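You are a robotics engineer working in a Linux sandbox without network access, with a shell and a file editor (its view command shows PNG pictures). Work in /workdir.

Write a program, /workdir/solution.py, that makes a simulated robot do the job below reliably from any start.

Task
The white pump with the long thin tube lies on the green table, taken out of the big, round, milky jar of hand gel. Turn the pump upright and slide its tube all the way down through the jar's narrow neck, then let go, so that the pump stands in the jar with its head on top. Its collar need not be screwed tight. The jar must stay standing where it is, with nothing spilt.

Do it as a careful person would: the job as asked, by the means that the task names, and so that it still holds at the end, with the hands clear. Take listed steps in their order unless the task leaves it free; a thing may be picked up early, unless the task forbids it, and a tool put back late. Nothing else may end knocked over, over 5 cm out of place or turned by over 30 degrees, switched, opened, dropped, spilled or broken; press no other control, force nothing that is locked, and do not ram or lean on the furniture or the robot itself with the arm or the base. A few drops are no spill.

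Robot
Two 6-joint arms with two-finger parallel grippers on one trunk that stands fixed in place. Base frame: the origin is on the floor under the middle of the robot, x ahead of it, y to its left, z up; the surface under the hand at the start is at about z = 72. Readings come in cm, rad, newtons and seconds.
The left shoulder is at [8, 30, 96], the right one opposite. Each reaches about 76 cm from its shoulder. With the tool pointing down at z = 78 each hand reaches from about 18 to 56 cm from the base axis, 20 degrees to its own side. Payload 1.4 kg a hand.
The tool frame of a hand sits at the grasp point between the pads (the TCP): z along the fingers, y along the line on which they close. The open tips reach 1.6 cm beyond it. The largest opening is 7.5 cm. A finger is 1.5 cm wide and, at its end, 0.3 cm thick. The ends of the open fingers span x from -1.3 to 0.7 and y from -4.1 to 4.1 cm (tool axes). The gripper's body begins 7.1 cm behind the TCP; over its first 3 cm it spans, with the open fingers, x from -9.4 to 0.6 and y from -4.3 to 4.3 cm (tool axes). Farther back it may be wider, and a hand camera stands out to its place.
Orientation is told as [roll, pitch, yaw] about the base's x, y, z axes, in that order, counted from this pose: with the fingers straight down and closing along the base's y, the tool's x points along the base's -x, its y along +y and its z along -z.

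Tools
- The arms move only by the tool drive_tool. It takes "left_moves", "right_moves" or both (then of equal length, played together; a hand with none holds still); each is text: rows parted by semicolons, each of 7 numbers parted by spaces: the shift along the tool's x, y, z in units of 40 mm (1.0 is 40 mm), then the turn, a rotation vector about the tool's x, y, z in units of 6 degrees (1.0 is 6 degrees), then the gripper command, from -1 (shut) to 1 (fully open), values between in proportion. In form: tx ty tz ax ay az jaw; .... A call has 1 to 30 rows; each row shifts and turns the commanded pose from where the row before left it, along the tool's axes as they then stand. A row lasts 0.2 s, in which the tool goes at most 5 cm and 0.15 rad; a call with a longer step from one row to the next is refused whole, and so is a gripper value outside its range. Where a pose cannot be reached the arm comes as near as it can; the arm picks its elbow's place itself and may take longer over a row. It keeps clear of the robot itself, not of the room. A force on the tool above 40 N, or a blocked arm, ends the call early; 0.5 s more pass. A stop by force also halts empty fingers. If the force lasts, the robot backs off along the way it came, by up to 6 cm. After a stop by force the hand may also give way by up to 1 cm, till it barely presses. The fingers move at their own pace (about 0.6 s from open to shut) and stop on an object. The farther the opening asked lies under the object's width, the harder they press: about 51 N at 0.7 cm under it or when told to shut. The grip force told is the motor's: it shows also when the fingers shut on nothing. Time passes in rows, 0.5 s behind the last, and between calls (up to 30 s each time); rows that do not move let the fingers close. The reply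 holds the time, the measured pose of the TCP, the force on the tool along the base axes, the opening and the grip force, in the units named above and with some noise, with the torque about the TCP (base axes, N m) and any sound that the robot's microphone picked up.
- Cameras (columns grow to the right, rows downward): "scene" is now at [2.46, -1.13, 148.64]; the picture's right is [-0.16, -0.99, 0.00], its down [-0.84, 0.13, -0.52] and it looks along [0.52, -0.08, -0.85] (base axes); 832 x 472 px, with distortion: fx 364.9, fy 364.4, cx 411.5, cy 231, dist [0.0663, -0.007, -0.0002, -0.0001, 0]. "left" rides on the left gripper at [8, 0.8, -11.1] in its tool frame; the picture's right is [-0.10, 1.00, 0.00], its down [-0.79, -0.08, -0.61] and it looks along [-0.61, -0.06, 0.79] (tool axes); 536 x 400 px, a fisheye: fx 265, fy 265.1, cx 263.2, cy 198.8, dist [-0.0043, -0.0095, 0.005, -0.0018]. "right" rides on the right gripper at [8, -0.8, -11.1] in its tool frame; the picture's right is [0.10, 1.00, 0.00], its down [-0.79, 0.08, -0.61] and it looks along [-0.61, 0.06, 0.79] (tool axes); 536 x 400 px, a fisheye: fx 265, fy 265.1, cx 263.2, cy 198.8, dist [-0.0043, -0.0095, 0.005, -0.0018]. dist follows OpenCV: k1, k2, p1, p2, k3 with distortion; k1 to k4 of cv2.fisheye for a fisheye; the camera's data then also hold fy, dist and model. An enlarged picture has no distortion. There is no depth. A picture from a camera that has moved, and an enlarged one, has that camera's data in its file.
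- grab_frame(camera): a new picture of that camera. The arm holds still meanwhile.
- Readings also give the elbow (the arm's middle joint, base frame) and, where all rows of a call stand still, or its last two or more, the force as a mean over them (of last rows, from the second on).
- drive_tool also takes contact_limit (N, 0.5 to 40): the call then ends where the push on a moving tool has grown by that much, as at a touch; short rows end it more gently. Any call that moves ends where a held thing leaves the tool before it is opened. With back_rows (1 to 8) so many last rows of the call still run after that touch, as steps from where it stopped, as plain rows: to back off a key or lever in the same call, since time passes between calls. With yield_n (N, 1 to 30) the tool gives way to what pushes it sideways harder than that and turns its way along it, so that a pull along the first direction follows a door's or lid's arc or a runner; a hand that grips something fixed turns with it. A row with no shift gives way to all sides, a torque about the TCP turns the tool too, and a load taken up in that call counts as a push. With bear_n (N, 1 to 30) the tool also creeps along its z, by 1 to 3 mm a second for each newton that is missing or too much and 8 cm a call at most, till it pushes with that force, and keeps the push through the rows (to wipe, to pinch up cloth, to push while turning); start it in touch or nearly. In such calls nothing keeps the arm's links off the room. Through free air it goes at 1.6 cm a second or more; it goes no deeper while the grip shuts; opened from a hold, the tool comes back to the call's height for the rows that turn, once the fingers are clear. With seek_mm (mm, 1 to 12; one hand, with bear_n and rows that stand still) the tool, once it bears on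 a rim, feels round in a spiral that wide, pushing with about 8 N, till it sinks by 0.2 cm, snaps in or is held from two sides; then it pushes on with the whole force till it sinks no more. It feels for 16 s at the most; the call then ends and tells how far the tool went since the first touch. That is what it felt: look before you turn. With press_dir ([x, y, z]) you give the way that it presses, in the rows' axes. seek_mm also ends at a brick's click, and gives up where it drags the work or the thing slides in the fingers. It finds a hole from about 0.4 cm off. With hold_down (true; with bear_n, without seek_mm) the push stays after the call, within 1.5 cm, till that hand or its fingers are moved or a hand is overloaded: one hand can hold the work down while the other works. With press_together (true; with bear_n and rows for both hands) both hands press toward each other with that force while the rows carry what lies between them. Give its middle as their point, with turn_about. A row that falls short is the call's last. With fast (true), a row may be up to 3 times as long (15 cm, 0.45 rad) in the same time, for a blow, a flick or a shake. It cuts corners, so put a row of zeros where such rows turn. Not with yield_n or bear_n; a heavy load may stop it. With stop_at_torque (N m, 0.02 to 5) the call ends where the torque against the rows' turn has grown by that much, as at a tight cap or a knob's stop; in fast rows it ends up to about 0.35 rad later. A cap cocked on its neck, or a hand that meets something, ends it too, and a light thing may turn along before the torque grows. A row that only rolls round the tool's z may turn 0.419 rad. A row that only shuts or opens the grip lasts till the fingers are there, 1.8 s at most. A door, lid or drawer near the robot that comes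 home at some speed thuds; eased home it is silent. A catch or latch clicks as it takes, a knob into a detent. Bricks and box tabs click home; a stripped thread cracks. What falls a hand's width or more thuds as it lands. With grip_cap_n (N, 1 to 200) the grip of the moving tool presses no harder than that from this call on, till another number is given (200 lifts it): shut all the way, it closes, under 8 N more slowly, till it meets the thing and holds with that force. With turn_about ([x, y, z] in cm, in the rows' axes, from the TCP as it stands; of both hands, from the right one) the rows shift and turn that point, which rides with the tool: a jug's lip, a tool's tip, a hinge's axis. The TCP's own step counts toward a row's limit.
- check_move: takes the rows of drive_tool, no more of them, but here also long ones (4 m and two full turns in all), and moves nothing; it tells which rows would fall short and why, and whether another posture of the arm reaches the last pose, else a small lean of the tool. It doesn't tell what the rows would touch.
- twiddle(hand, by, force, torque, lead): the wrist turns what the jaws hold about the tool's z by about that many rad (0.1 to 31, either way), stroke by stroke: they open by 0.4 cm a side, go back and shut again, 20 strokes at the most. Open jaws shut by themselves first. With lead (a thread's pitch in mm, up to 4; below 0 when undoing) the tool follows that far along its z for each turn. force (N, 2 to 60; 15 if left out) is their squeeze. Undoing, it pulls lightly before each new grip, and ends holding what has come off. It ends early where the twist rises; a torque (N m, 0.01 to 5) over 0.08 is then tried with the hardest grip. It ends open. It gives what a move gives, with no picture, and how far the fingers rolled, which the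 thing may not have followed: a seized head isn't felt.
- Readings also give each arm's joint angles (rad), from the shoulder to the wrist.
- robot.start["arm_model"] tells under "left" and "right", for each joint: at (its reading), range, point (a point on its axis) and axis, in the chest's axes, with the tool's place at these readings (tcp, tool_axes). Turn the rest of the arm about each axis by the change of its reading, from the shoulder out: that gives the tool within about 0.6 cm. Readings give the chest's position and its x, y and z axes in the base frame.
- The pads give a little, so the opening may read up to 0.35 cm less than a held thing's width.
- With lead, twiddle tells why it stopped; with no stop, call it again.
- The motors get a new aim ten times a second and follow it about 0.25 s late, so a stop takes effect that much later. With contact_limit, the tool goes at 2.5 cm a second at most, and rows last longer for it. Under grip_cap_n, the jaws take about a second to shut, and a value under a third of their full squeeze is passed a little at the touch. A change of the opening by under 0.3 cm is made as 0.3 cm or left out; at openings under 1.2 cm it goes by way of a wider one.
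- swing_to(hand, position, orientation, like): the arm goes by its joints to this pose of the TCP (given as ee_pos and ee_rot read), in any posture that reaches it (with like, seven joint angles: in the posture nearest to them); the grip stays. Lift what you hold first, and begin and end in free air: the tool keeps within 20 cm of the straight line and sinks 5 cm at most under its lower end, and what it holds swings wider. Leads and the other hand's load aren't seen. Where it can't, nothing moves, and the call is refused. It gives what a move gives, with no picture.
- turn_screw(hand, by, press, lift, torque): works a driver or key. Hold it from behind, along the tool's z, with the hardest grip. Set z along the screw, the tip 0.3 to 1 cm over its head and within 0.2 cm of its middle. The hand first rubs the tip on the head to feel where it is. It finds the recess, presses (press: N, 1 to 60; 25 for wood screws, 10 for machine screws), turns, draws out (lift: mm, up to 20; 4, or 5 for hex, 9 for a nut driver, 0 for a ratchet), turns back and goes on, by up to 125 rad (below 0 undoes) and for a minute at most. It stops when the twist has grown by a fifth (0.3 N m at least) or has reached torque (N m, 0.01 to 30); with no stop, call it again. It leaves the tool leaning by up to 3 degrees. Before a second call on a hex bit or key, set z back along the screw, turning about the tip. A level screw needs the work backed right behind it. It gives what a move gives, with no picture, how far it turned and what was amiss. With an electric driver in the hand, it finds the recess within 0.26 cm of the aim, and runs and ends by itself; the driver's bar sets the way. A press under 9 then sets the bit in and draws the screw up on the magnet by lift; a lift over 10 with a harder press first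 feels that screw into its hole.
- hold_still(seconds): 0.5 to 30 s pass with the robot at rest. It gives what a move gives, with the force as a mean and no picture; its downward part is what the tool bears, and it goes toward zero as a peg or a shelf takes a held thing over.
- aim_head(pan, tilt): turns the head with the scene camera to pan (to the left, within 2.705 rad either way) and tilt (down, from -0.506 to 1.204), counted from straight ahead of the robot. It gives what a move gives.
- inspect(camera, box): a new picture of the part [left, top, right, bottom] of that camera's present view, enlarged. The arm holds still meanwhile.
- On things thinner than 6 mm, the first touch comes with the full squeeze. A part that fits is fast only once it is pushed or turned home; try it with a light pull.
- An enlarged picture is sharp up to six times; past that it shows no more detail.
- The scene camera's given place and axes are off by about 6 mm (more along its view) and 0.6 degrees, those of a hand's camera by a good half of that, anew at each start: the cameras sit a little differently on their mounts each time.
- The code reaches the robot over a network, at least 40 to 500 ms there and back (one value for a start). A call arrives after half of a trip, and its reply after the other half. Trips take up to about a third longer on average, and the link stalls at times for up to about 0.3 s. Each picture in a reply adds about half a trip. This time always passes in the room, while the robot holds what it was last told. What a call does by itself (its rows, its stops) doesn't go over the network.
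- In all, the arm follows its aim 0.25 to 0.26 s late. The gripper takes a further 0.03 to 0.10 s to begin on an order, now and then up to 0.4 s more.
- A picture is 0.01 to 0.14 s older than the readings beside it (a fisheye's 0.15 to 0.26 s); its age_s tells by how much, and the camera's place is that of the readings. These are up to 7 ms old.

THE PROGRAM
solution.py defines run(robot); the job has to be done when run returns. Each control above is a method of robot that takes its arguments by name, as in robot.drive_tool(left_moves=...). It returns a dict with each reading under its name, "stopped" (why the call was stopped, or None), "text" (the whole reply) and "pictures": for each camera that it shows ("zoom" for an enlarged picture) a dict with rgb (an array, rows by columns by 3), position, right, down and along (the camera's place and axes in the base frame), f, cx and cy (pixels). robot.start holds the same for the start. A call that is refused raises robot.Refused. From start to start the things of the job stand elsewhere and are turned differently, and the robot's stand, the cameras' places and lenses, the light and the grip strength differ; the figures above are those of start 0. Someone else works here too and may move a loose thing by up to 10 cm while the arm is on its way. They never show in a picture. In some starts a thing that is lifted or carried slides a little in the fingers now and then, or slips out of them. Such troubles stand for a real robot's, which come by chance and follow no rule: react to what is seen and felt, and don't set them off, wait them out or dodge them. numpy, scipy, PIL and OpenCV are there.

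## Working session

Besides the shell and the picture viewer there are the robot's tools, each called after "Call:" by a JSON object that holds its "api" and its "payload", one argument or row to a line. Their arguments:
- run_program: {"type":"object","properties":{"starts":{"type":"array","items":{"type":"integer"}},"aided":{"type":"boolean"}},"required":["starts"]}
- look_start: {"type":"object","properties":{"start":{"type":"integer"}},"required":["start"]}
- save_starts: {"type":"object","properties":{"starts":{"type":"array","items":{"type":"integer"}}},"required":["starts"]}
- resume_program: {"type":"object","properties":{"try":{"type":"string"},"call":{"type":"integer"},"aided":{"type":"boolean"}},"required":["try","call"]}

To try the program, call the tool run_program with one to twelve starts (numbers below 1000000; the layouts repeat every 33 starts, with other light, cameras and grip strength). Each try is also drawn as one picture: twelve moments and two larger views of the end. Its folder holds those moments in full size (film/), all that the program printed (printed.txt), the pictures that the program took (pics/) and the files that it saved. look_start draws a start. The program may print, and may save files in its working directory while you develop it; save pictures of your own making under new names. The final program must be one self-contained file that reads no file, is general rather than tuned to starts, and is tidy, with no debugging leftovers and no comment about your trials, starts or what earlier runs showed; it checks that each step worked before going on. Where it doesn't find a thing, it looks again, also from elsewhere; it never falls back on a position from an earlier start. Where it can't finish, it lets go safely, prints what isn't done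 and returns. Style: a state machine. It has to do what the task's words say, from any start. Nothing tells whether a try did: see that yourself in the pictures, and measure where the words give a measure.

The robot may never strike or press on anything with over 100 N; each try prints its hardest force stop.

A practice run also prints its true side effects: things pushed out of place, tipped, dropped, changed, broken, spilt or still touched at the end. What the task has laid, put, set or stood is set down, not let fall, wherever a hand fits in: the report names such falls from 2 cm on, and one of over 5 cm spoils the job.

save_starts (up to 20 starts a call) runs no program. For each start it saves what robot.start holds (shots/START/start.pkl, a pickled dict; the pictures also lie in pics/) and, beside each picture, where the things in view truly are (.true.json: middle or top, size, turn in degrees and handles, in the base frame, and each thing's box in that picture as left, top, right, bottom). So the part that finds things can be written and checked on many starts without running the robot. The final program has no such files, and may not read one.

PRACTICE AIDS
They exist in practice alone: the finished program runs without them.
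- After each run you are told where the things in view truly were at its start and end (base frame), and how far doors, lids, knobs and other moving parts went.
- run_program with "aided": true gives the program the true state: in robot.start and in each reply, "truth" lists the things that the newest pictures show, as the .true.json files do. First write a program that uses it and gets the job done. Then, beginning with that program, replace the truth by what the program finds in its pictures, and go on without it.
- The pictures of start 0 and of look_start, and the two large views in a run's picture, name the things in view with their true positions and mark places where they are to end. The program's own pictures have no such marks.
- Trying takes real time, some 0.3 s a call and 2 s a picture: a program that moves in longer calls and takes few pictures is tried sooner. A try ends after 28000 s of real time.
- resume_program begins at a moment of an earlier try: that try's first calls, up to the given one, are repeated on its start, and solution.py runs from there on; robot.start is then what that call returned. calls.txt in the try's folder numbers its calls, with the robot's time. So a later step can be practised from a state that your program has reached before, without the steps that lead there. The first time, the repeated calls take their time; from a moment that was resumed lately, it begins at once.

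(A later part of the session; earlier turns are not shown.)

Call:
{"api": "run_program", "payload": {
  "starts": [3,29,5,2],
  "aided": true
}}

```text
start 3: the program ran to its end; ended at 835 s after 708 calls; force stops 3, the hardest at 40 N; side effects: jug tipped; spilled 293 ml or g; jug was pushed out of place; gel jar was pushed out of place; something was spilt; picture: runs/024_start3/film.png
truly, at the start (base frame, cm): pump collar middle [60.1, 11.4, 75.9], turned 78.0 degrees; hand gel pump jar middle [55.6, -18.2, 81.8], turned -83.0 degrees; measuring jug middle [40.3, -33.2, 79.2], turned -105.0 degrees; sixth empty oval bottle press disc middle [42.4, -52.3, 88.2], turned to 0.0 degrees (shut 0.0, open 22.0); white cap middle [42.4, -52.3, 86.8], turned 65.0 degrees; spray bottle middle [28.3, -11.3, 85.5], turned 135.0 degrees; empty oval bottle middle [42.4, -52.3, 79.7], turned 65.0 degrees; funnel middle [20.5, -43.1, 76.4], turned 165.0 degrees; fourth empty oval bottle press disc middle [48.4, -58.3, 88.2], turned to 0.0 degrees (shut 0.0, open 22.0); white cap middle [48.4, -58.3, 86.8], turned 51.0 degrees; empty oval bottle middle [48.4, -58.3, 79.7], turned 51.0 degrees; empty oval bottle middle [35.4, -59.4, 79.7], turned 58.0 degrees; kitchen scale middle [66.5, -43.8, 72.9], turned 45.0 degrees; hand gel spout middle [69.0, 22.1, 72.8], turned to -0.0 degrees (shut -180.0, open 180.0); empty oval bottle middle [41.4, -65.4, 79.7], turned 44.0 degrees; second empty oval bottle press disc middle [54.4, -64.3, 88.2], turned to -0.0 degrees (shut 0.0, open 22.0)
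truly, at the end (base frame, cm): pump collar middle [53.5, -18.7, 82.9], turned -97.0 degrees; hand gel pump jar middle [53.5, -18.7, 81.8], turned -125.0 degrees; hand gel spout middle [48.8, -18.7, 96.4], turned to 6.6 degrees (shut -180.0, open 180.0); sixth empty oval bottle press disc middle [42.4, -52.3, 88.2], turned to 0.0 degrees (shut 0.0, open 22.0); hand gel pump middle [53.5, -18.7, 96.2], slid to -0.0 (shut 0.0, open 2.5); white cap middle [42.4, -52.3, 86.8], turned 65.0 degrees; fifth empty oval bottle press disc middle [35.4, -59.4, 88.2], turned to -0.0 degrees (shut 0.0, open 22.0); fourth empty oval bottle press disc middle [48.4, -58.3, 88.2], turned to 0.0 degrees (shut 0.0, open 22.0); white cap middle [35.4, -59.4, 86.8], turned 58.0 degrees; white cap middle [48.4, -58.3, 86.8], turned 51.0 degrees; third empty oval bottle press disc middle [41.4, -65.4, 88.2], turned to 0.0 degrees (shut 0.0, open 22.0); white cap middle [41.4, -65.4, 86.8], turned 44.0 degrees; empty oval bottle middle [42.4, -52.3, 79.7], turned 65.0 degrees; measuring jug middle [43.5, -39.4, 76.8], turned -43.0 degrees; second empty oval bottle press disc middle [54.4, -64.3, 88.2], turned to -0.0 degrees (shut 0.0, open 22.0); white cap middle [54.4, -64.3, 86.8], turned 37.0 degrees
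truly, parts that move: sixth empty oval bottle press disc turns from 0 (shut) to 22 (open) degrees: 0 at the start, 0 to 0 on the way, 0 at the end; fourth empty oval bottle press disc turns from 0 (shut) to 22 (open) degrees: 0 at the start, 0 to 0 on the way, 0 at the end; hand gel spout turns from -180 (shut) to 180 (open) degrees: -0 at the start, -0 to 6.8 on the way, 6.6 at the end; second empty oval bottle press disc turns from 0 (shut) to 22 (open) degrees: -0 at the start, -0 to -0 on the way, -0 at the end; first empty oval bottle press disc turns from 0 (shut) to 22 (open) degrees: -0 at the start, -0 to -0 on the way, -0 at the end; fifth empty oval bottle press disc turns from 0 (shut) to 22 (open) degrees: -0 at the start, -0 to -0 on the way, -0 at the end; third empty oval bottle press disc turns from 0 (shut) to 22 (open) degrees: 0 at the start, 0 to 0 on the way, 0 at the end; hand gel pump slides from 0 (shut) to 25 (open) mm: -0 at the start, -0 to 0.2 on the way, -0 at the end
FAULT loopNeck
Trouble in the step 'lower': the pump slipped out of the right hand
Trouble in the step 'pick': stopped in row 3 (right hand): the held thing left the tool; the commanded pose is now the measured one
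Trouble in the step 'pick': stopped in row 5 (right hand): the force on the tool passed its limit at 40 N (the readings are from after the stop); the commanded pose is now the measured one
Trouble in the step 'check': the scene camera does not find the jar where it was
Done: the pump stands in the jar.
survey pick offer take hover aim lower recover survey check survey pick recover survey pick recover survey pick survey pick survey pick lay_down survey pick offer take hover aim lower seat seat seat seat seat seat seat seat seat seat seat seat seat seat seat seat seat release check recover survey check

start 29: the program ran to its end; ended at 548 s after 530 calls; force stops 3, the hardest at 40 N; side effects: none; picture: runs/024_start29/film.png
truly, at the start (base frame, cm): pump collar middle [67.2, 11.4, 75.9], turned 78.0 degrees; hand gel pump jar middle [52.7, -4.7, 81.8], turned -142.0 degrees; measuring jug middle [47.4, -33.2, 79.2], turned -105.0 degrees; spray bottle trigger middle [37.9, -13.9, 94.5], turned to -0.0 degrees (shut 0.0, open 20.0); spray bottle middle [35.4, -11.3, 85.5], turned 135.0 degrees; funnel middle [27.6, -43.1, 76.4], turned 165.0 degrees; sixth empty oval bottle press disc middle [49.5, -52.3, 88.2], turned to 0.0 degrees (shut 0.0, open 22.0); white cap middle [49.5, -52.3, 86.8], turned 65.0 degrees; empty oval bottle middle [49.5, -52.3, 79.7], turned 65.0 degrees; white cap middle [42.4, -59.4, 86.8], turned 58.0 degrees; empty oval bottle middle [42.4, -59.4, 79.7], turned 58.0 degrees; fourth empty oval bottle press disc middle [55.5, -58.3, 88.2], turned to 0.0 degrees (shut 0.0, open 22.0); white cap middle [55.5, -58.3, 86.8], turned 51.0 degrees; empty oval bottle middle [55.5, -58.3, 79.7], turned 51.0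 degrees; white cap middle [48.4, -65.4, 86.8], turned 44.0 degrees; empty oval bottle middle [48.4, -65.4, 79.7], turned 44.0 degrees
truly, at the end (base frame, cm): pump collar middle [50.9, -6.4, 82.9], turned 170.0 degrees; hand gel pump jar middle [50.9, -6.4, 81.8], turned -141.0 degrees; sixth empty oval bottle press disc middle [49.5, -52.3, 88.2], turned to 0.0 degrees (shut 0.0, open 22.0); white cap middle [49.5, -52.3, 86.8], turned 65.0 degrees; spray bottle trigger middle [37.9, -13.9, 94.5], turned to -0.0 degrees (shut 0.0, open 20.0); fifth empty oval bottle press disc middle [42.4, -59.4, 88.2], turned to -0.0 degrees (shut 0.0, open 22.0); white cap middle [42.4, -59.4, 86.8], turned 58.0 degrees; fourth empty oval bottle press disc middle [55.5, -58.3, 88.2], turned to 0.0 degrees (shut 0.0, open 22.0); white cap middle [55.5, -58.3, 86.8], turned 51.0 degrees; third empty oval bottle press disc middle [48.4, -65.4, 88.2], turned to 0.0 degrees (shut 0.0, open 22.0); white cap middle [48.4, -65.4, 86.8], turned 44.0 degrees; measuring jug middle [47.4, -33.2, 79.2], turned -105.0 degrees; hand gel pump middle [50.9, -6.4, 96.2], slid to -0.0 (shut 0.0, open 2.5); empty oval bottle middle [49.5, -52.3, 79.7], turned 65.0 degrees; empty oval bottle middle [42.4, -59.4, 79.7], turned 58.0 degrees; second empty oval bottle press disc middle [61.5, -64.3, 88.2], turned to -0.0 degrees (shut 0.0, open 22.0)
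truly, parts that move: spray bottle trigger turns from 0 (shut) to 20 (open) degrees: -0 at the start, -0 to -0 on the way, -0 at the end; sixth empty oval bottle press disc turns from 0 (shut) to 22 (open) degrees: 0 at the start, 0 to 0 on the way, 0 at the end; fourth empty oval bottle press disc turns from 0 (shut) to 22 (open) degrees: 0 at the start, 0 to 0 on the way, 0 at the end; second empty oval bottle press disc turns from 0 (shut) to 22 (open) degrees: -0 at the start, -0 to -0 on the way, -0 at the end; fifth empty oval bottle press disc turns from 0 (shut) to 22 (open) degrees: -0 at the start, -0 to -0 on the way, -0 at the end; third empty oval bottle press disc turns from 0 (shut) to 22 (open) degrees: 0 at the start, 0 to 0 on the way, 0 at the end; hand gel spout turns from -180 (shut) to 180 (open) degrees: -0 at the start, -0.2 to -0 on the way, -0.1 at the end; hand gel pump slides from 0 (shut) to 25 (open) mm: -0 at the start, -0 to -0 on the way, -0 at the end
FAULT loop
Done: the pump stands in the jar.
survey pick offer take hover aim lower seat seat seat seat seat seat seat seat seat seat seat seat seat seat seat seat seat seat release check

start 5: the program ran to its end; ended at 552 s after 586 calls; force stops 1, the hardest at 40 N; side effects: none; picture: runs/024_start5/film.png
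truly, at the start (base frame, cm): pump collar middle [67.5, 11.7, 75.9], turned 78.0 degrees; hand gel pump jar middle [59.8, -8.1, 81.8], turned -81.0 degrees; measuring jug middle [47.4, -33.2, 79.2], turned -105.0 degrees; spray bottle trigger middle [37.9, -13.9, 94.5], turned to -0.0 degrees (shut 0.0, open 20.0); spray bottle middle [35.4, -11.3, 85.5], turned 135.0 degrees; funnel middle [27.6, -43.1, 76.4], turned 165.0 degrees; sixth empty oval bottle press disc middle [49.5, -52.3, 88.2], turned to 0.0 degrees (shut 0.0, open 22.0); white cap middle [49.5, -52.3, 86.8], turned 65.0 degrees; empty oval bottle middle [49.5, -52.3, 79.7], turned 65.0 degrees; fifth empty oval bottle press disc middle [42.4, -59.4, 88.2], turned to -0.0 degrees (shut 0.0, open 22.0); white cap middle [42.4, -59.4, 86.8], turned 58.0 degrees; empty oval bottle middle [42.4, -59.4, 79.7], turned 58.0 degrees; fourth empty oval bottle press disc middle [55.5, -58.3, 88.2], turned to 0.0 degrees (shut 0.0, open 22.0); white cap middle [55.5, -58.3, 86.8], turned 51.0 degrees; empty oval bottle middle [55.5, -58.3, 79.7], turned 51.0 degrees; third empty oval bottle press disc middle [48.4, -65.4, 88.2], turned to 0.0 degrees (shut 0.0, open 22.0)
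truly, at the end (base frame, cm): pump collar middle [56.1, -9.2, 82.9], turned 130.0 degrees; hand gel pump jar middle [56.1, -9.2, 81.8], turned -88.0 degrees; sixth empty oval bottle press disc middle [49.5, -52.3, 88.2], turned to 0.0 degrees (shut 0.0, open 22.0); white cap middle [49.5, -52.3, 86.8], turned 65.0 degrees; spray bottle trigger middle [37.9, -13.9, 94.5], turned to -0.0 degrees (shut 0.0, open 20.0); fifth empty oval bottle press disc middle [42.4, -59.4, 88.2], turned to -0.0 degrees (shut 0.0, open 22.0); white cap middle [42.4, -59.4, 86.8], turned 58.0 degrees; fourth empty oval bottle press disc middle [55.5, -58.3, 88.2], turned to 0.0 degrees (shut 0.0, open 22.0); white cap middle [55.5, -58.3, 86.8], turned 51.0 degrees; third empty oval bottle press disc middle [48.4, -65.4, 88.2], turned to 0.0 degrees (shut 0.0, open 22.0); white cap middle [48.4, -65.4, 86.8], turned 44.0 degrees; measuring jug middle [47.4, -33.2, 79.2], turned -105.0 degrees; hand gel pump middle [56.1, -9.2, 96.2], slid to -0.0 (shut 0.0, open 2.5); empty oval bottle middle [49.5, -52.3, 79.7], turned 65.0 degrees; empty oval bottle middle [42.4, -59.4, 79.7], turned 58.0 degrees; second empty oval bottle press disc middle [61.5, -64.3, 88.2], turned to -0.0 degrees (shut 0.0, open 22.0)
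truly, parts that move: spray bottle trigger turns from 0 (shut) to 20 (open) degrees: -0 at the start, -0 to -0 on the way, -0 at the end; sixth empty oval bottle press disc turns from 0 (shut) to 22 (open) degrees: 0 at the start, 0 to 0 on the way, 0 at the end; fifth empty oval bottle press disc turns from 0 (shut) to 22 (open) degrees: -0 at the start, -0 to -0 on the way, -0 at the end; fourth empty oval bottle press disc turns from 0 (shut) to 22 (open) degrees: 0 at the start, 0 to 0 on the way, 0 at the end; third empty oval bottle press disc turns from 0 (shut) to 22 (open) degrees: 0 at the start, 0 to 0 on the way, 0 at the end; second empty oval bottle press disc turns from 0 (shut) to 22 (open) degrees: -0 at the start, -0 to -0 on the way, -0 at the end; hand gel spout turns from -180 (shut) to 180 (open) degrees: -0 at the start, -0.1 to -0 on the way, -0.1 at the end; hand gel pump slides from 0 (shut) to 25 (open) mm: -0 at the start, -0 to -0 on the way, -0 at the end
FAULT loop
Done: the pump stands in the jar.
survey pick offer take hover aim lower seat seat seat seat seat seat seat seat seat seat seat seat seat seat seat seat seat seat release check regrip seat release check

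start 2: the program ran to its end; ended at 569 s after 631 calls; force stops 1, the hardest at 40 N; side effects: none; picture: runs/024_start2/film.png
truly, at the start (base frame, cm): pump collar middle [60.4, 11.8, 75.9], turned 77.0 degrees; hand gel pump jar middle [57.9, -1.8, 81.8], turned -127.0 degrees; measuring jug middle [40.3, -33.2, 79.2], turned -105.0 degrees; sixth empty oval bottle press disc middle [42.4, -52.3, 88.2], turned to 0.0 degrees (shut 0.0, open 22.0); white cap middle [42.4, -52.3, 86.8], turned 65.0 degrees; spray bottle middle [28.3, -11.3, 85.5], turned 135.0 degrees; empty oval bottle middle [42.4, -52.3, 79.7], turned 65.0 degrees; funnel middle [20.5, -43.1, 76.4], turned 165.0 degrees; fourth empty oval bottle press disc middle [48.4, -58.3, 88.2], turned to 0.0 degrees (shut 0.0, open 22.0); white cap middle [48.4, -58.3, 86.8], turned 51.0 degrees; empty oval bottle middle [35.4, -59.4, 79.7], turned 58.0 degrees; empty oval bottle middle [48.4, -58.3, 79.7], turned 51.0 degrees; kitchen scale middle [66.5, -43.8, 72.9], turned 45.0 degrees; hand gel spout middle [69.4, 22.3, 72.8], turned to -0.0 degrees (shut -180.0, open 180.0); empty oval bottle middle [41.4, -65.4, 79.7], turned 44.0 degrees; second empty oval bottle press disc middle [54.4, -64.3, 88.2], turned to -0.0 degrees (shut 0.0, open 22.0)
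truly, at the end (base frame, cm): pump collar middle [55.5, -2.3, 82.9], turned 122.0 degrees; hand gel pump jar middle [55.5, -2.3, 81.8], turned -122.0 degrees; sixth empty oval bottle press disc middle [42.4, -52.3, 88.2], turned to 0.0 degrees (shut 0.0, open 22.0); white cap middle [42.4, -52.3, 86.8], turned 65.0 degrees; fifth empty oval bottle press disc middle [35.4, -59.4, 88.2], turned to -0.0 degrees (shut 0.0, open 22.0); fourth empty oval bottle press disc middle [48.4, -58.3, 88.2], turned to 0.0 degrees (shut 0.0, open 22.0); white cap middle [35.4, -59.4, 86.8], turned 58.0 degrees; white cap middle [48.4, -58.3, 86.8], turned 51.0 degrees; third empty oval bottle press disc middle [41.4, -65.4, 88.2], turned to 0.0 degrees (shut 0.0, open 22.0); white cap middle [41.4, -65.4, 86.8], turned 44.0 degrees; measuring jug middle [40.3, -33.2, 79.2], turned -105.0 degrees; empty oval bottle middle [42.4, -52.3, 79.7], turned 65.0 degrees; second empty oval bottle press disc middle [54.4, -64.3, 88.2], turned to -0.0 degrees (shut 0.0, open 22.0); white cap middle [54.4, -64.3, 86.8], turned 37.0 degrees
truly, parts that move: sixth empty oval bottle press disc turns from 0 (shut) to 22 (open) degrees: 0 at the start, 0 to 0 on the way, 0 at the end; fourth empty oval bottle press disc turns from 0 (shut) to 22 (open) degrees: 0 at the start, 0 to 0 on the way, 0 at the end; hand gel spout turns from -180 (shut) to 180 (open) degrees: -0 at the start, -0 to -0 on the way, 0 at the end; second empty oval bottle press disc turns from 0 (shut) to 22 (open) degrees: -0 at the start, -0 to -0 on the way, -0 at the end; fifth empty oval bottle press disc turns from 0 (shut) to 22 (open) degrees: -0 at the start, -0 to -0 on the way, -0 at the end; third empty oval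 bottle press disc turns from 0 (shut) to 22 (open) degrees: 0 at the start, 0 to 0 on the way, 0 at the end; hand gel pump slides from 0 (shut) to 25 (open) mm: -0 at the start, -0 to -0 on the way, -0 at the end
FAULT loop
Done: the pump stands in the jar.
survey pick offer take hover aim lower seat seat seat seat seat seat seat seat seat seat seat seat seat seat seat seat seat seat seat seat release check
```

```bash
cd /workdir && grep "RESULT\|LIFT" runs/024*/dbg.txt | cut -c10-150 | sed 's/dbg.txt:RESULT//'
```

```text
start2/ A proud 0.19 true 0.50 aside 0 drag 0.23 drift [-0.01 -0.04] gap 4.6 
start2/ B proud 0.20 true 0.60 aside 0 drag 0.41 drift [-0.66 -0.18] gap 4.6 
start2/ C proud 0.53 true 0.99 aside 45 drag 0.04 drift [-1.09 -0.29] gap 4.58 
start2/dbg.txt:LIFT failed
start2/dbg.txt:LIFT failed
start2/dbg.txt:LIFT failed
start2/ A proud 0.38 true 0.90 aside 45 drag 0.01 drift [-1.13 -0.33] gap 4.58 
start2/ B proud 0.49 true 0.99 aside 45 drag 0.06 drift [-1.12 -0.35] gap 4.58 
start2/ C proud 0.48 true 0.99 aside 45 drag 0.03 drift [-1.14 -0.34] gap 4.58 
start2/dbg.txt:LIFT failed
start2/dbg.txt:LIFT failed
start2/dbg.txt:LIFT failed
start2/ A proud 0.41 true 0.90 aside 45 drag 0.01 drift [-1.16 -0.32] gap 4.58 
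start2/ B proud 0.39 true 0.90 aside 45 drag 0.00 drift [-1.14 -0.3 ] gap 4.58 
start2/ C proud 0.48 true 0.99 aside 45 drag 0.02 drift [-1.12 -0.33] gap 4.58 
start2/dbg.txt:LIFT failed
start2/ A proud 0.40 true 0.90 aside 45 drag 0.02 drift [-1.13 -0.33] gap 4.58 
start2/ B proud 0.47 true 0.99 aside 45 drag 0.01 drift [-1.17 -0.32] gap 4.58 
start2/dbg.txt:LIFT failed
start2/ C proud -0.28 true 0.15 aside 45 drag 0.21 drift [-1.38 -0.43] gap 4.55 
start2/dbg.txt:LIFT failed
start2/ A proud 0.54 true 1.00 aside 45 drag 0.04 drift [-2.01 -0.38] gap 4.55 
start2/ B proud 0.65 true 0.99 aside 45 drag 0.01 drift [-2.04 -0.34] gap 4.55 
start2/ C proud -0.30 true 0.00 aside 0 drag 0.46 drift [-2.45 -0.61] gap 4.55  the force on the tool passed its limit 
start2/dbg.txt:LIFT failed
start2/ A proud 0.54 true 0.99 aside 45 drag 0.01 drift [-2.31 -0.6 ] gap 4.55 
start2/ B proud 0.68 true 1.08 aside 45 drag 0.01 drift [-2.3  -0.57] gap 4.55 
start2/ C proud 0.66 true 0.99 aside 45 drag 0.01 drift [-2.29 -0.56] gap 4.55 
start2/ A proud 0.64 true 0.99 aside 45 drag 0.01 drift [-2.27 -0.52] gap 4.55 
start2/ B proud -0.14 true 0.00 aside 45 drag 0.24 drift [-2.49 -0.64] gap 4.55 
start29/ A proud 0.14 true 0.10 aside 0 drag 0.59 drift [-0.44 -0.26] gap 4.58 
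start29/ B proud 0.06 true 0.00 aside 0 drag 0.55 drift [-0.99 -0.45] gap 4.58 
start29/ C proud -0.09 true 0.10 aside 0 drag 0.53 drift [-1.53 -1.  ] gap 4.58 
start29/ A proud 0.74 true 0.90 aside 0 drag 0.06 drift [-1.69 -1.02] gap 4.58 
start29/ B proud -0.01 true 0.20 aside 45 drag 0.21 drift [-1.89 -1.18] gap 4.58  the force on the tool passed its limit 
start29/ C proud -0.08 true 0.18 aside 45 drag 0.10 drift [-1.95 -1.3 ] gap 4.58 
start29/ A proud -0.01 true 0.20 aside 45 drag 0.31 drift [-2.22 -1.59] gap 4.58  the force on the tool passed its limit 
start29/ B proud 0.03 true 0.19 aside 90 drag 0.24 drift [-2.07 -1.37] gap 4.55  the force on the tool passed its limit 
start29/ C proud 0.49 true 0.69 aside 90 drag 0.03 drift [-2.11 -1.41] gap 4.55 
start29/ A proud 0.50 true 0.70 aside 90 drag 0.05 drift [-2.14 -1.51] gap 4.55 
start29/ B proud 0.43 true 0.60 aside 90 drag 0.02 drift [-2.13 -1.5 ] gap 4.55 
start29/ C proud 0.39 true 0.59 aside 90 drag 0.01 drift [-2.14 -1.52] gap 4.55 
start29/ A proud 0.37 true 0.60 aside 90 drag 0.01 drift [-2.16 -1.54] gap 4.55 
start29/ B proud 0.51 true 0.69 aside 90 drag 0.03 drift [-2.14 -1.56] gap 4.55 
start29/ C proud 0.84 true 0.99 aside 90 drag 0.12 drift [-2.05 -1.55] gap 4.55 
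start29/ A proud 0.33 true 0.59 aside 90 drag 0.16 drift [-1.84 -1.55] gap 4.55 
start29/ B proud -0.01 true 0.19 aside 45 drag 0.16 drift [-1.9 -1.7] gap 4.52 
start29/ C proud -0.01 true 0.19 aside 45 drag 0.02 drift [-1.92 -1.72] gap 4.52 
start3/ A proud 0.03 true 0.00 aside 0 drag 0.39 drift [-0.2   0.09] gap 4.61 
start3/ B proud 0.07 true -0.00 aside 0 drag 0.63 drift [-0.85 -0.12] gap 4.61 
start3/ C proud 0.04 true 0.00 aside 0 drag 0.40 drift [-1.19 -0.48] gap 4.61  the force on the tool passed its limit 
start3/ A proud 0.85 true 0.89 aside 45 drag 0.10 drift [-1.16 -0.61] gap 4.61 
start3/ B proud 0.94 true 1.00 aside 45 drag 0.03 drift [-1.23 -0.67] gap 4.61 
start3/ C proud 0.06 true -0.00 aside 45 drag 0.31 drift [-1.57 -0.67] gap 4.61 
start3/ A proud -0.05 true 0.09 aside 45 drag 0.25 drift [-1.8  -1.04] gap 4.61 
start3/ B proud -0.07 true -0.00 aside 45 drag 0.14 drift [-1.91 -1.15] gap 4.61 
start3/ C proud 1.07 true 1.13 aside -90 drag 0.33 drift [-2.22 -1.29] gap 4.61 
start3/ A proud 0.82 true 0.79 aside -90 drag 0.02 drift [-2.26 -1.3 ] gap 4.61 
start3/ B proud 0.85 true 0.84 aside -90 drag 0.22 drift [-2.4 -1.1] gap 4.61 
start3/ C proud 0.02 true 0.00 aside 45 drag 0.25 drift [-2.69 -1.07] gap 4.61 
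start3/ A proud 0.08 true 0.00 aside 90 drag 0.07 drift [-2.75 -1.32] gap 4.61 
start3/ B proud 1.00 true 0.75 aside -90 drag 0.05 drift [-2.78 -1.51] gap 4.61 
start3/ C proud 1.04 true 0.81 aside -90 drag 0.50 drift [-3.46 -1.5 ] gap 4.61 
start3/ A proud 0.05 true -0.00 aside 90 drag 0.14 drift [-3.39 -1.55] gap 4.61 
start3/ B proud 0.08 true 0.00 aside 90 drag 0.07 drift [-3.26 -1.89] gap 4.61 
start3/dbg.txt:LIFT failed
start3/dbg.txt:LIFT failed
start3/dbg.txt:LIFT failed
start5/ A proud 0.01 true 0.00 aside 0 drag 0.40 drift [0.19 0.34] gap 4.56 
start5/ B proud -0.06 true 0.00 aside 0 drag 0.23 drift [-0.09  0.29] gap 4.58  the force on the tool passed its limit 
start5/ C proud -0.07 true 0.10 aside 0 drag 0.45 drift [-0.66  0.17] gap 4.58 
start5/ A proud 0.90 true 1.00 aside 0 drag 0.17 drift [-0.81  0.08] gap 4.58 
start5/ B proud 0.45 true 0.70 aside 0 drag 0.24 drift [-0.89 -0.09] gap 4.58 
start5/ C proud 0.53 true 1.00 aside 0 drag 0.05 drift [-0.92 -0.13] gap 4.58 
start5/ A proud 0.41 true 1.00 aside 0 drag 0.13 drift [-1.04 -0.21] gap 4.58 
start5/ B proud 0.57 true 1.09 aside 0 drag 0.01 drift [-1.05 -0.23] gap 4.58 
start5/ C proud 0.25 true 0.69 aside 0 drag 0.17 drift [-1.22 -0.3 ] gap 4.58 
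start5/ A proud 0.46 true 0.99 aside 0 drag 0.02 drift [-1.21 -0.32] gap 4.58 
start5/ B proud 0.50 true 1.09 aside 0 drag 0.07 drift [-1.29 -0.37] gap 4.58 
start5/ C proud 0.48 true 1.09 aside 0 drag 0.24 drift [-1.51 -0.48] gap 4.58 
start5/ A proud 0.53 true 1.09 aside 0 drag 0.01 drift [-1.57 -0.5 ] gap 4.58 
start5/ B proud 0.19 true 0.69 aside 0 drag 0.21 drift [-1.74 -0.62] gap 4.58 
start5/ C proud 0.41 true 1.08 aside 0 drag 0.57 drift [-2.31 -0.75] gap 4.58 
start5/ A proud 0.06 true 0.89 aside 0 drag 0.23 drift [-2.54 -0.86] gap 4.58 
start5/ B proud 0.24 true 0.98 aside 0 drag 0.02 drift [-2.54 -0.85] gap 4.58 
start5/ C proud 0.29 true 0.98 aside 0 drag 0.35 drift [-2.91 -0.83] gap 4.58 
start5/ A proud -0.37 true -0.00 aside 0 drag 0.62 drift [-3.54 -1.02] gap 4.58 
```

```bash
cd /workdir && awk '/STATE lower/{f=1} f' runs/024_start3/dbg.txt | cut -c1-190 | head -64; echo; grep "see_over_jar" runs/024_start5/dbg.txt | sed -E 's/d=\[.*deg//; s/see_over_jar P//' | cut -c1-140 | head -36
```

```text
STATE lower t 79.1 call 49 gaps 7.46 0.0
STATE recover t 81.0 call 50 gaps 7.46 0.0
STATE survey t 87.6 call 54 gaps 7.46 7.46
  16 c61 see_jar J m=0.64 d=[-0.4  -0.14  0.3 ] 0.6deg 0.3s
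  jar [ 55.02 -18.6 ] true [ 55.6 -18.2  72. ] pump None dip 30 az 40
STATE check t 96.2 call 61 gaps 7.46 7.46
  17 c64 view_by_jar J m=0.76 d=[-0.61 -1.15  0.54] 0.9deg 0.5s
  18 c65 view_by_jar J m=0.64 d=[-0.    0.   -0.01] 0.0deg 0.3s
  19 c66 view_by_jar J m=0.75 d=[0. 0. 0.] 0.1deg 0.2s
  20 c66 check P m=0.30 d=[ 2.98 -1.72 -1.3 ] 24.8deg per [0.14 0.47] head 0.36 rel [ 2.98 -1.73 19.3 ] [ 0.29 -0.3 ] ERR [ 9.72  1.36 16.9 ] [-0.69 -0.47] 2.7s
  21 c69 view_by_jar J m=0.75 d=[-0.71 -1.4   0.55] 0.8deg 0.5s
  22 c70 view_by_jar J m=0.64 d=[-0.01 -0.01  0.01] 0.0deg 0.2s
  23 c71 view_by_jar J m=0.75 d=[ 0.04  0.01 -0.03] 0.1deg 0.2s
  24 c71 check P m=0.25 d=[ 2.5  -1.53 -0.95] 27.3deg per [0.15 0.35] head 0.22 rel [ 2.52 -1.52 19.65] [ 0.33 -0.31] 2.7s
STATE survey t 110.7 call 71 gaps 7.46 7.46
  25 c76 see_jar J m=0.64 d=[-0.42 -0.14  0.24] 0.6deg 0.2s
  26 c77 see_lying_pump P m=0.50 d=[5.18 0.46 0.05] 4.9deg 0.3s
  27 c77 see_lying_pump P m=0.43 d=[3.98 0.28 0.08] 2.2deg 0.2s
  28 c78 see_lying_pump P m=0.62 d=[ 0.78 -0.04  0.22] 5.5deg 0.3s
  29 c78 see_lying_pump P m=0.74 d=[1.21 0.02 0.13] 3.7deg 0.3s
  jar [ 55.02 -18.6 ] true [ 55.6 -18.2  72. ] pump (array([ 48.08, -21.82,  74.48]), array([0.98, 0.18, 0.05])) dip 30 az 40
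STATE pick t 120.9 call 78 gaps 7.46 7.46
  30 c81 see_from_hand P m=0.72 d=[2.51 1.72 0.58] 4.0deg err [1.72 1.22 0.66] 6.9 0.4s
  31 c84 see_from_hand P m=0.59 d=[-0.42  0.49 -0.13] 0.1deg err [1.3  1.71 0.53] 6.9 0.2s
   ! 86 right 139.0 None ["right hand out of reach, approached as far as the arm can: row 3 (row 3: the arm would meet the robot's body; short by 0.4 cm and 0.017 rad)"] [43.81, -21.02, 77.7
   ! 87 right 139.9 None ["right hand out of reach, approached as far as the arm can: row 1 (row 1: the arm would meet the robot's body; short by 0.6 cm and 0.035 rad)"] [43.83, -21.02, 77.7
   ! 89 right 144.0 stopped in row 3 (right hand): the arm was blocked; the commanded pose is now the measured one ['stopped in row 3 (right hand): the arm was blocked; the commanded pose is
   ! 90 right 145.7 stopped in row 3 (right hand): the held thing left the tool; the commanded pose is now the measured one ['stopped in row 3 (right hand): the held thing left the tool; the
STATE recover t 145.7 call 90 gaps 7.46 4.46
STATE survey t 149.0 call 92 gaps 7.46 7.46
  32 c97 see_jar J m=0.62 d=[-0.3  -0.14  0.17] 0.7deg 0.1s
  33 c98 see_lying_pump P m=0.39 d=[2.72 0.37 0.21] 5.0deg 0.3s
  34 c98 see_lying_pump P m=0.38 d=[3.27 0.4  0.06] 2.0deg 0.2s
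  35 c99 see_lying_pump P m=0.72 d=[0.84 0.33 0.22] 5.3deg 0.3s
  36 c99 see_lying_pump P m=0.70 d=[1.03 0.3  0.04] 9.2deg 0.2s
  jar [ 55.01 -18.59] true [ 55.6 -18.2  72. ] pump (array([ 48.26, -21.44,  74.57]), array([ 0.99,  0.14, -0.08])) dip 30 az 40
STATE pick t 155.3 call 99 gaps 7.46 7.46
  37 c102 see_from_hand P m=0.72 d=[1.44 0.78 0.98] 6.0deg err [0.53 0.31 1.23] 7.7 0.5s
  38 c104 see_from_hand P m=0.61 d=[ 0.32  0.58 -0.01] 1.0deg err [0.85 0.89 1.22] 7.5 0.2s
   ! 105 right 170.2 stopped in row 5 (right hand): the force on the tool passed its limit at 40 N (the readings are from after the stop); the commanded pose is now the measured one ['stoppe
STATE recover t 170.2 call 105 gaps 7.46 4.46
STATE survey t 173.5 call 107 gaps 7.46 7.46
  39 c112 see_jar J m=0.62 d=[-0.34 -0.13  0.21] 0.6deg 0.2s
  40 c113 see_lying_pump P m=0.39 d=[2.74 0.35 0.17] 4.8deg 0.4s
  41 c113 see_lying_pump P m=0.38 d=[3.26 0.43 0.07] 1.9deg 0.2s
  42 c114 see_lying_pump P m=0.72 d=[0.84 0.33 0.22] 5.3deg 0.3s
  43 c114 see_lying_pump P m=0.70 d=[1.02 0.3  0.05] 9.2deg 0.2s
  jar [ 55.02 -18.6 ] true [ 55.6 -18.2  72. ] pump (array([ 48.25, -21.45,  74.57]), array([ 0.99,  0.14, -0.08])) dip 30 az 40
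STATE pick t 180.4 call 114 gaps 7.46 7.46
  44 c117 see_from_hand P m=0.67 d=[1.83 0.95 0.9 ] 7.2deg err [0.92 0.48 1.15] 8.8 0.5s
  45 c120 see_from_hand P m=0.60 d=[0.46 0.57 0.05] 1.3deg err [1.38 1.05 1.19] 8.5 0.2s
   ! 124 right 199.6 stopped in row 1 (right hand): the force on the tool passed its limit at 40 N (the readings are from after the stop); the commanded pose is now the measured one ['stoppe
STATE survey t 203.0 call 126 gaps 7.46 4.54
  46 c131 see_jar J m=0.61 d=[-0.3  -0.14  0.17] 0.6deg 0.2s
  47 c132 see_lying_pump P m=0.39 d=[3.06 0.17 0.11] 4.9deg 0.4s
  48 c132 see_lying_pump P m=0.39 d=[ 3.7   0.22 -0.07] 1.5deg 0.3s
  49 c133 see_lying_pump P m=0.70 d=[ 1.    0.23 -0.09] 4.7deg 0.3s
  50 c133 see_lying_pump P m=0.70 d=[1.03 0.3  0.05] 9.0deg 0.2s
  jar [ 55.04 -18.61] true [ 55.6 -18.2  72. ] pump (array([ 48.44, -21.48,  74.4 ]), array([ 0.99,  0.15, -0.04])) dip 30 az 40
STATE pick t 209.6 call 133 gaps 7.46 7.49
  51 c136 see_from_hand P m=0.65 d=[1.93 1.07 1.23] 4.3deg err [1.21 0.57 1.31] 7.8 0.4s
   ! 137 right 221.7 None ["right hand out of reach, approached as far as the arm can: row 2 (row 2: the arm would meet the robot's body; short by 1.2 cm and 0.017 rad)"] [30.92, -25.72, 81.
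   ! 138 right 222.6 None ["right hand out of reach, approached as far as the arm can: row 1 (row 1: the arm would meet the robot's body; short by 1.3 cm and 0.017 rad)"] [30.91, -25.72, 81.
  52 c139 see_from_hand P m=0.68 d=[ 0.11  0.17 -0.01] 0.1deg err [1.32 0.74 1.3 ] 7.8 0.2s

  14 c41  m=0.81  per [0.83 0.73] head 0.21 rel [ 0.64 -0.95 41.33] [0.03 0.02] ERR [ 0.03 -0.14 -0.06] [ 0.   -0.01] 1.2s
  17 c45  m=0.81  per [0.83 0.72] head 0.26 rel [ 0.07 -0.25 39.98] [0.01 0.01] ERR [ 0.   -0.16 -0.02] [-0.   -0.01] 0.5s
  20 c49  m=0.80  per [0.84 0.71] head 0.25 rel [ 0.03 -0.02 40.66] [-0. -0.] ERR [-0.   -0.09  0.06] [ 0.01 -0.01] 0.7s
  23 c53  m=0.79  per [0.82 0.71] head 0.19 rel [ 0.03  0.07 36.  ] [-0. -0.] ERR [ 0.03 -0.1  -0.  ] [-0.   -0.01] 0.5s
  26 c57  m=0.74  per [0.72 0.68] head 0.28 rel [-0.03  0.09 29.63] [-0. -0.] ERR [ 0.07 -0.08  0.03] [-0.   -0.01] 0.6s
  29 c61  m=0.71  per [0.56 0.68] head 0.28 rel [-0.    0.04 24.22] [ 0.   -0.01] ERR [ 0.17 -0.13  0.02] [ 0.01 -0.02] 0.6s
  32 c65  m=0.67  per [0.63 0.59] head 0.24 rel [ 0.81  0.51 23.23] [0.18 0.15] ERR [ 0.05 -0.1   0.09] [ 0.   -0.01] 0.5s
  35 c84  m=0.62  per [0.   0.62] head 0.28 rel [ 0.07 -0.13 20.61] [ 0.01 -0.01] ERR [ 0.07 -0.13  0.01] [ 0.01 -0.01] 0.5s
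  38 c88  m=0.65  per [0.3  0.64] head 0.23 rel [ 0.17 -0.   21.8 ] [ 0.02 -0.03] ERR [-0.03 -0.03  0.1 ] [ 0.02 -0.02] 0.4s
  41 c92  m=0.68  per [0.66 0.59] head 0.27 rel [ 0.89  0.55 23.91] [0.16 0.14] ERR [-0.02 -0.08  0.14] [ 0.01 -0.01] 0.5s
  44 c107  m=0.67  per [0.   0.67] head 0.37 rel [ 0.08 -0.15 20.54] [ 0.01 -0.  ] ERR [ 0.08 -0.15 -0.06] [ 0.01 -0.  ] 0.4s
  47 c111  m=0.65  per [0.36 0.64] head 0.25 rel [ 0.1  -0.09 22.43] [ 0.01 -0.03] ERR [ 0.08 -0.09 -0.07] [ 0.01 -0.03] 0.3s
  50 c115  m=0.69  per [0.64 0.62] head 0.30 rel [ 0.84  0.45 23.73] [0.17 0.14] ERR [ 0.06 -0.16 -0.02] [ 0.   -0.02] 0.5s
  53 c134  m=0.65  per [0.   0.65] head 0.37 rel [ 0.04 -0.11 20.53] [0.01 0.  ] ERR [ 0.04 -0.15 -0.17] [ 0.01 -0.01] 0.3s
  56 c138  m=0.61  per [0.26 0.61] head 0.33 rel [-0.49 -0.04 21.89] [0.04 0.03] ERR [ 0.05 -0.1  -0.1 ] [ 0.01 -0.01] 0.3s
  59 c142  m=0.65  per [0.57 0.61] head 0.33 rel [ 0.9   0.63 23.67] [0.17 0.13] ERR [-0.02 -0.23  0.02] [-0.   -0.02] 0.3s
  62 c161  m=0.62  per [0.16 0.61] head 0.37 rel [-0.35  0.   21.5 ] [ 0.04 -0.01] ERR [ 0.04 -0.14 -0.1 ] [ 0.02 -0.02] 0.3s
  65 c165  m=0.53  per [0.38 0.52] head 0.30 rel [-0.99 -0.17 22.47] [0.08 0.02] ERR [ 0.02 -0.16 -0.19] [ 0.   -0.01] 0.4s
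  68 c169  m=0.63  per [0.55 0.59] head 0.26 rel [ 0.85  0.69 23.75] [0.17 0.12] ERR [ 0.1  -0.2  -0.32] [ 0.   -0.01] 0.5s
  71 c188  m=0.52  per [0.01 0.53] head 0.34 rel [-0.15  0.04 21.05] [ 0.03 -0.  ] ERR [ 0.04 -0.08 -0.24] [ 0.01 -0.02] 0.5s
  74 c192  m=0.53  per [0.43 0.49] head 0.27 rel [-0.72 -0.08 22.32] [0.08 0.01] ERR [ 0.1  -0.16 -0.34] [-0.   -0.02] 0.4s
  77 c196  m=0.64  per [0.55 0.61] head 0.29 rel [ 0.87  0.71 23.75] [0.17 0.12] ERR [ 0.12 -0.25 -0.41] [ 0.   -0.02] 0.5s
  80 c215  m=0.54  per [0.06 0.54] head 0.35 rel [-0.3   0.01 21.13] [ 0.04 -0.01] ERR [ 0.06 -0.13 -0.47] [ 0.03 -0.02] 0.5s
  83 c219  m=0.61  per [0.39 0.61] head 0.31 rel [-0.95 -0.2  22.25] [0.09 0.01] ERR [ 0.13 -0.19 -0.51] [ 0.01 -0.02] 0.4s
  86 c223  m=0.64  per [0.56 0.61] head 0.34 rel [ 0.69  0.63 23.5 ] [0.19 0.13] ERR [ 0.06 -0.28 -0.53] [ 0.01 -0.03] 0.5s
  89 c242  m=0.57  per [0.15 0.57] head 0.38 rel [-0.35  0.08 21.01] [ 0.03 -0.01] ERR [ 0.15 -0.31 -0.59] [ 0.03 -0.04] 0.4s
  92 c246  m=0.60  per [0.49 0.57] head 0.29 rel [-0.44 -0.   22.9 ] [ 0.04 -0.  ] ERR [ 0.15 -0.36 -0.59] [ 0.02 -0.04] 0.4s
  95 c250  m=0.62  per [0.55 0.57] head 0.32 rel [ 0.92  0.5  23.55] [0.17 0.15] ERR [ 0.05 -0.31 -0.47] [ 0.01 -0.03] 0.5s
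  98 c269  m=0.50  per [0.18 0.5 ] head 0.35 rel [-0.63 -0.01 21.17] [ 0.05 -0.  ] ERR [ 0.08 -0.2  -0.52] [ 0.02 -0.03] 0.4s
  101 c273  m=0.64  per [0.5  0.61] head 0.30 rel [-0.56 -0.02 23.32] [0.06 0.01] ERR [ 0.11 -0.27 -0.57] [ 0.01 -0.03] 0.6s
  104 c277  m=0.65  per [0.59 0.59] head 0.32 rel [ 0.88  0.59 23.45] [0.18 0.12] ERR [ 0.03 -0.24 -0.5 ] [ 0.01 -0.03] 0.6s
  107 c296  m=0.58  per [0.   0.58] head 0.41 rel [-0.09 -0.12 20.85] [ 0.03 -0.01] ERR [ 0.04 -0.18 -0.44] [ 0.02 -0.04] 0.4s
  110 c300  m=0.64  per [0.44 0.61] head 0.32 rel [-0.9  -0.26 22.15] [0.09 0.02] ERR [ 0.11 -0.26 -0.51] [ 0.01 -0.03] 0.5s
  113 c304  m=0.60  per [0.45 0.61] head 0.33 rel [ 0.79  0.77 23.78] [0.17 0.13] ERR [ 0.14 -0.43 -0.56] [ 0.   -0.03] 0.7s
  116 c323  m=0.47  per [0.12 0.47] head 0.36 rel [-0.63 -0.04 21.06] [ 0.05 -0.01] ERR [ 0.09 -0.16 -0.53] [ 0.02 -0.03] 0.3s
  119 c327  m=0.61  per [0.4  0.61] head 0.27 rel [-0.91 -0.26 22.5 ] [0.08 0.02] ERR [ 0.07 -0.31 -0.57] [ 0.   -0.02] 0.5s
```

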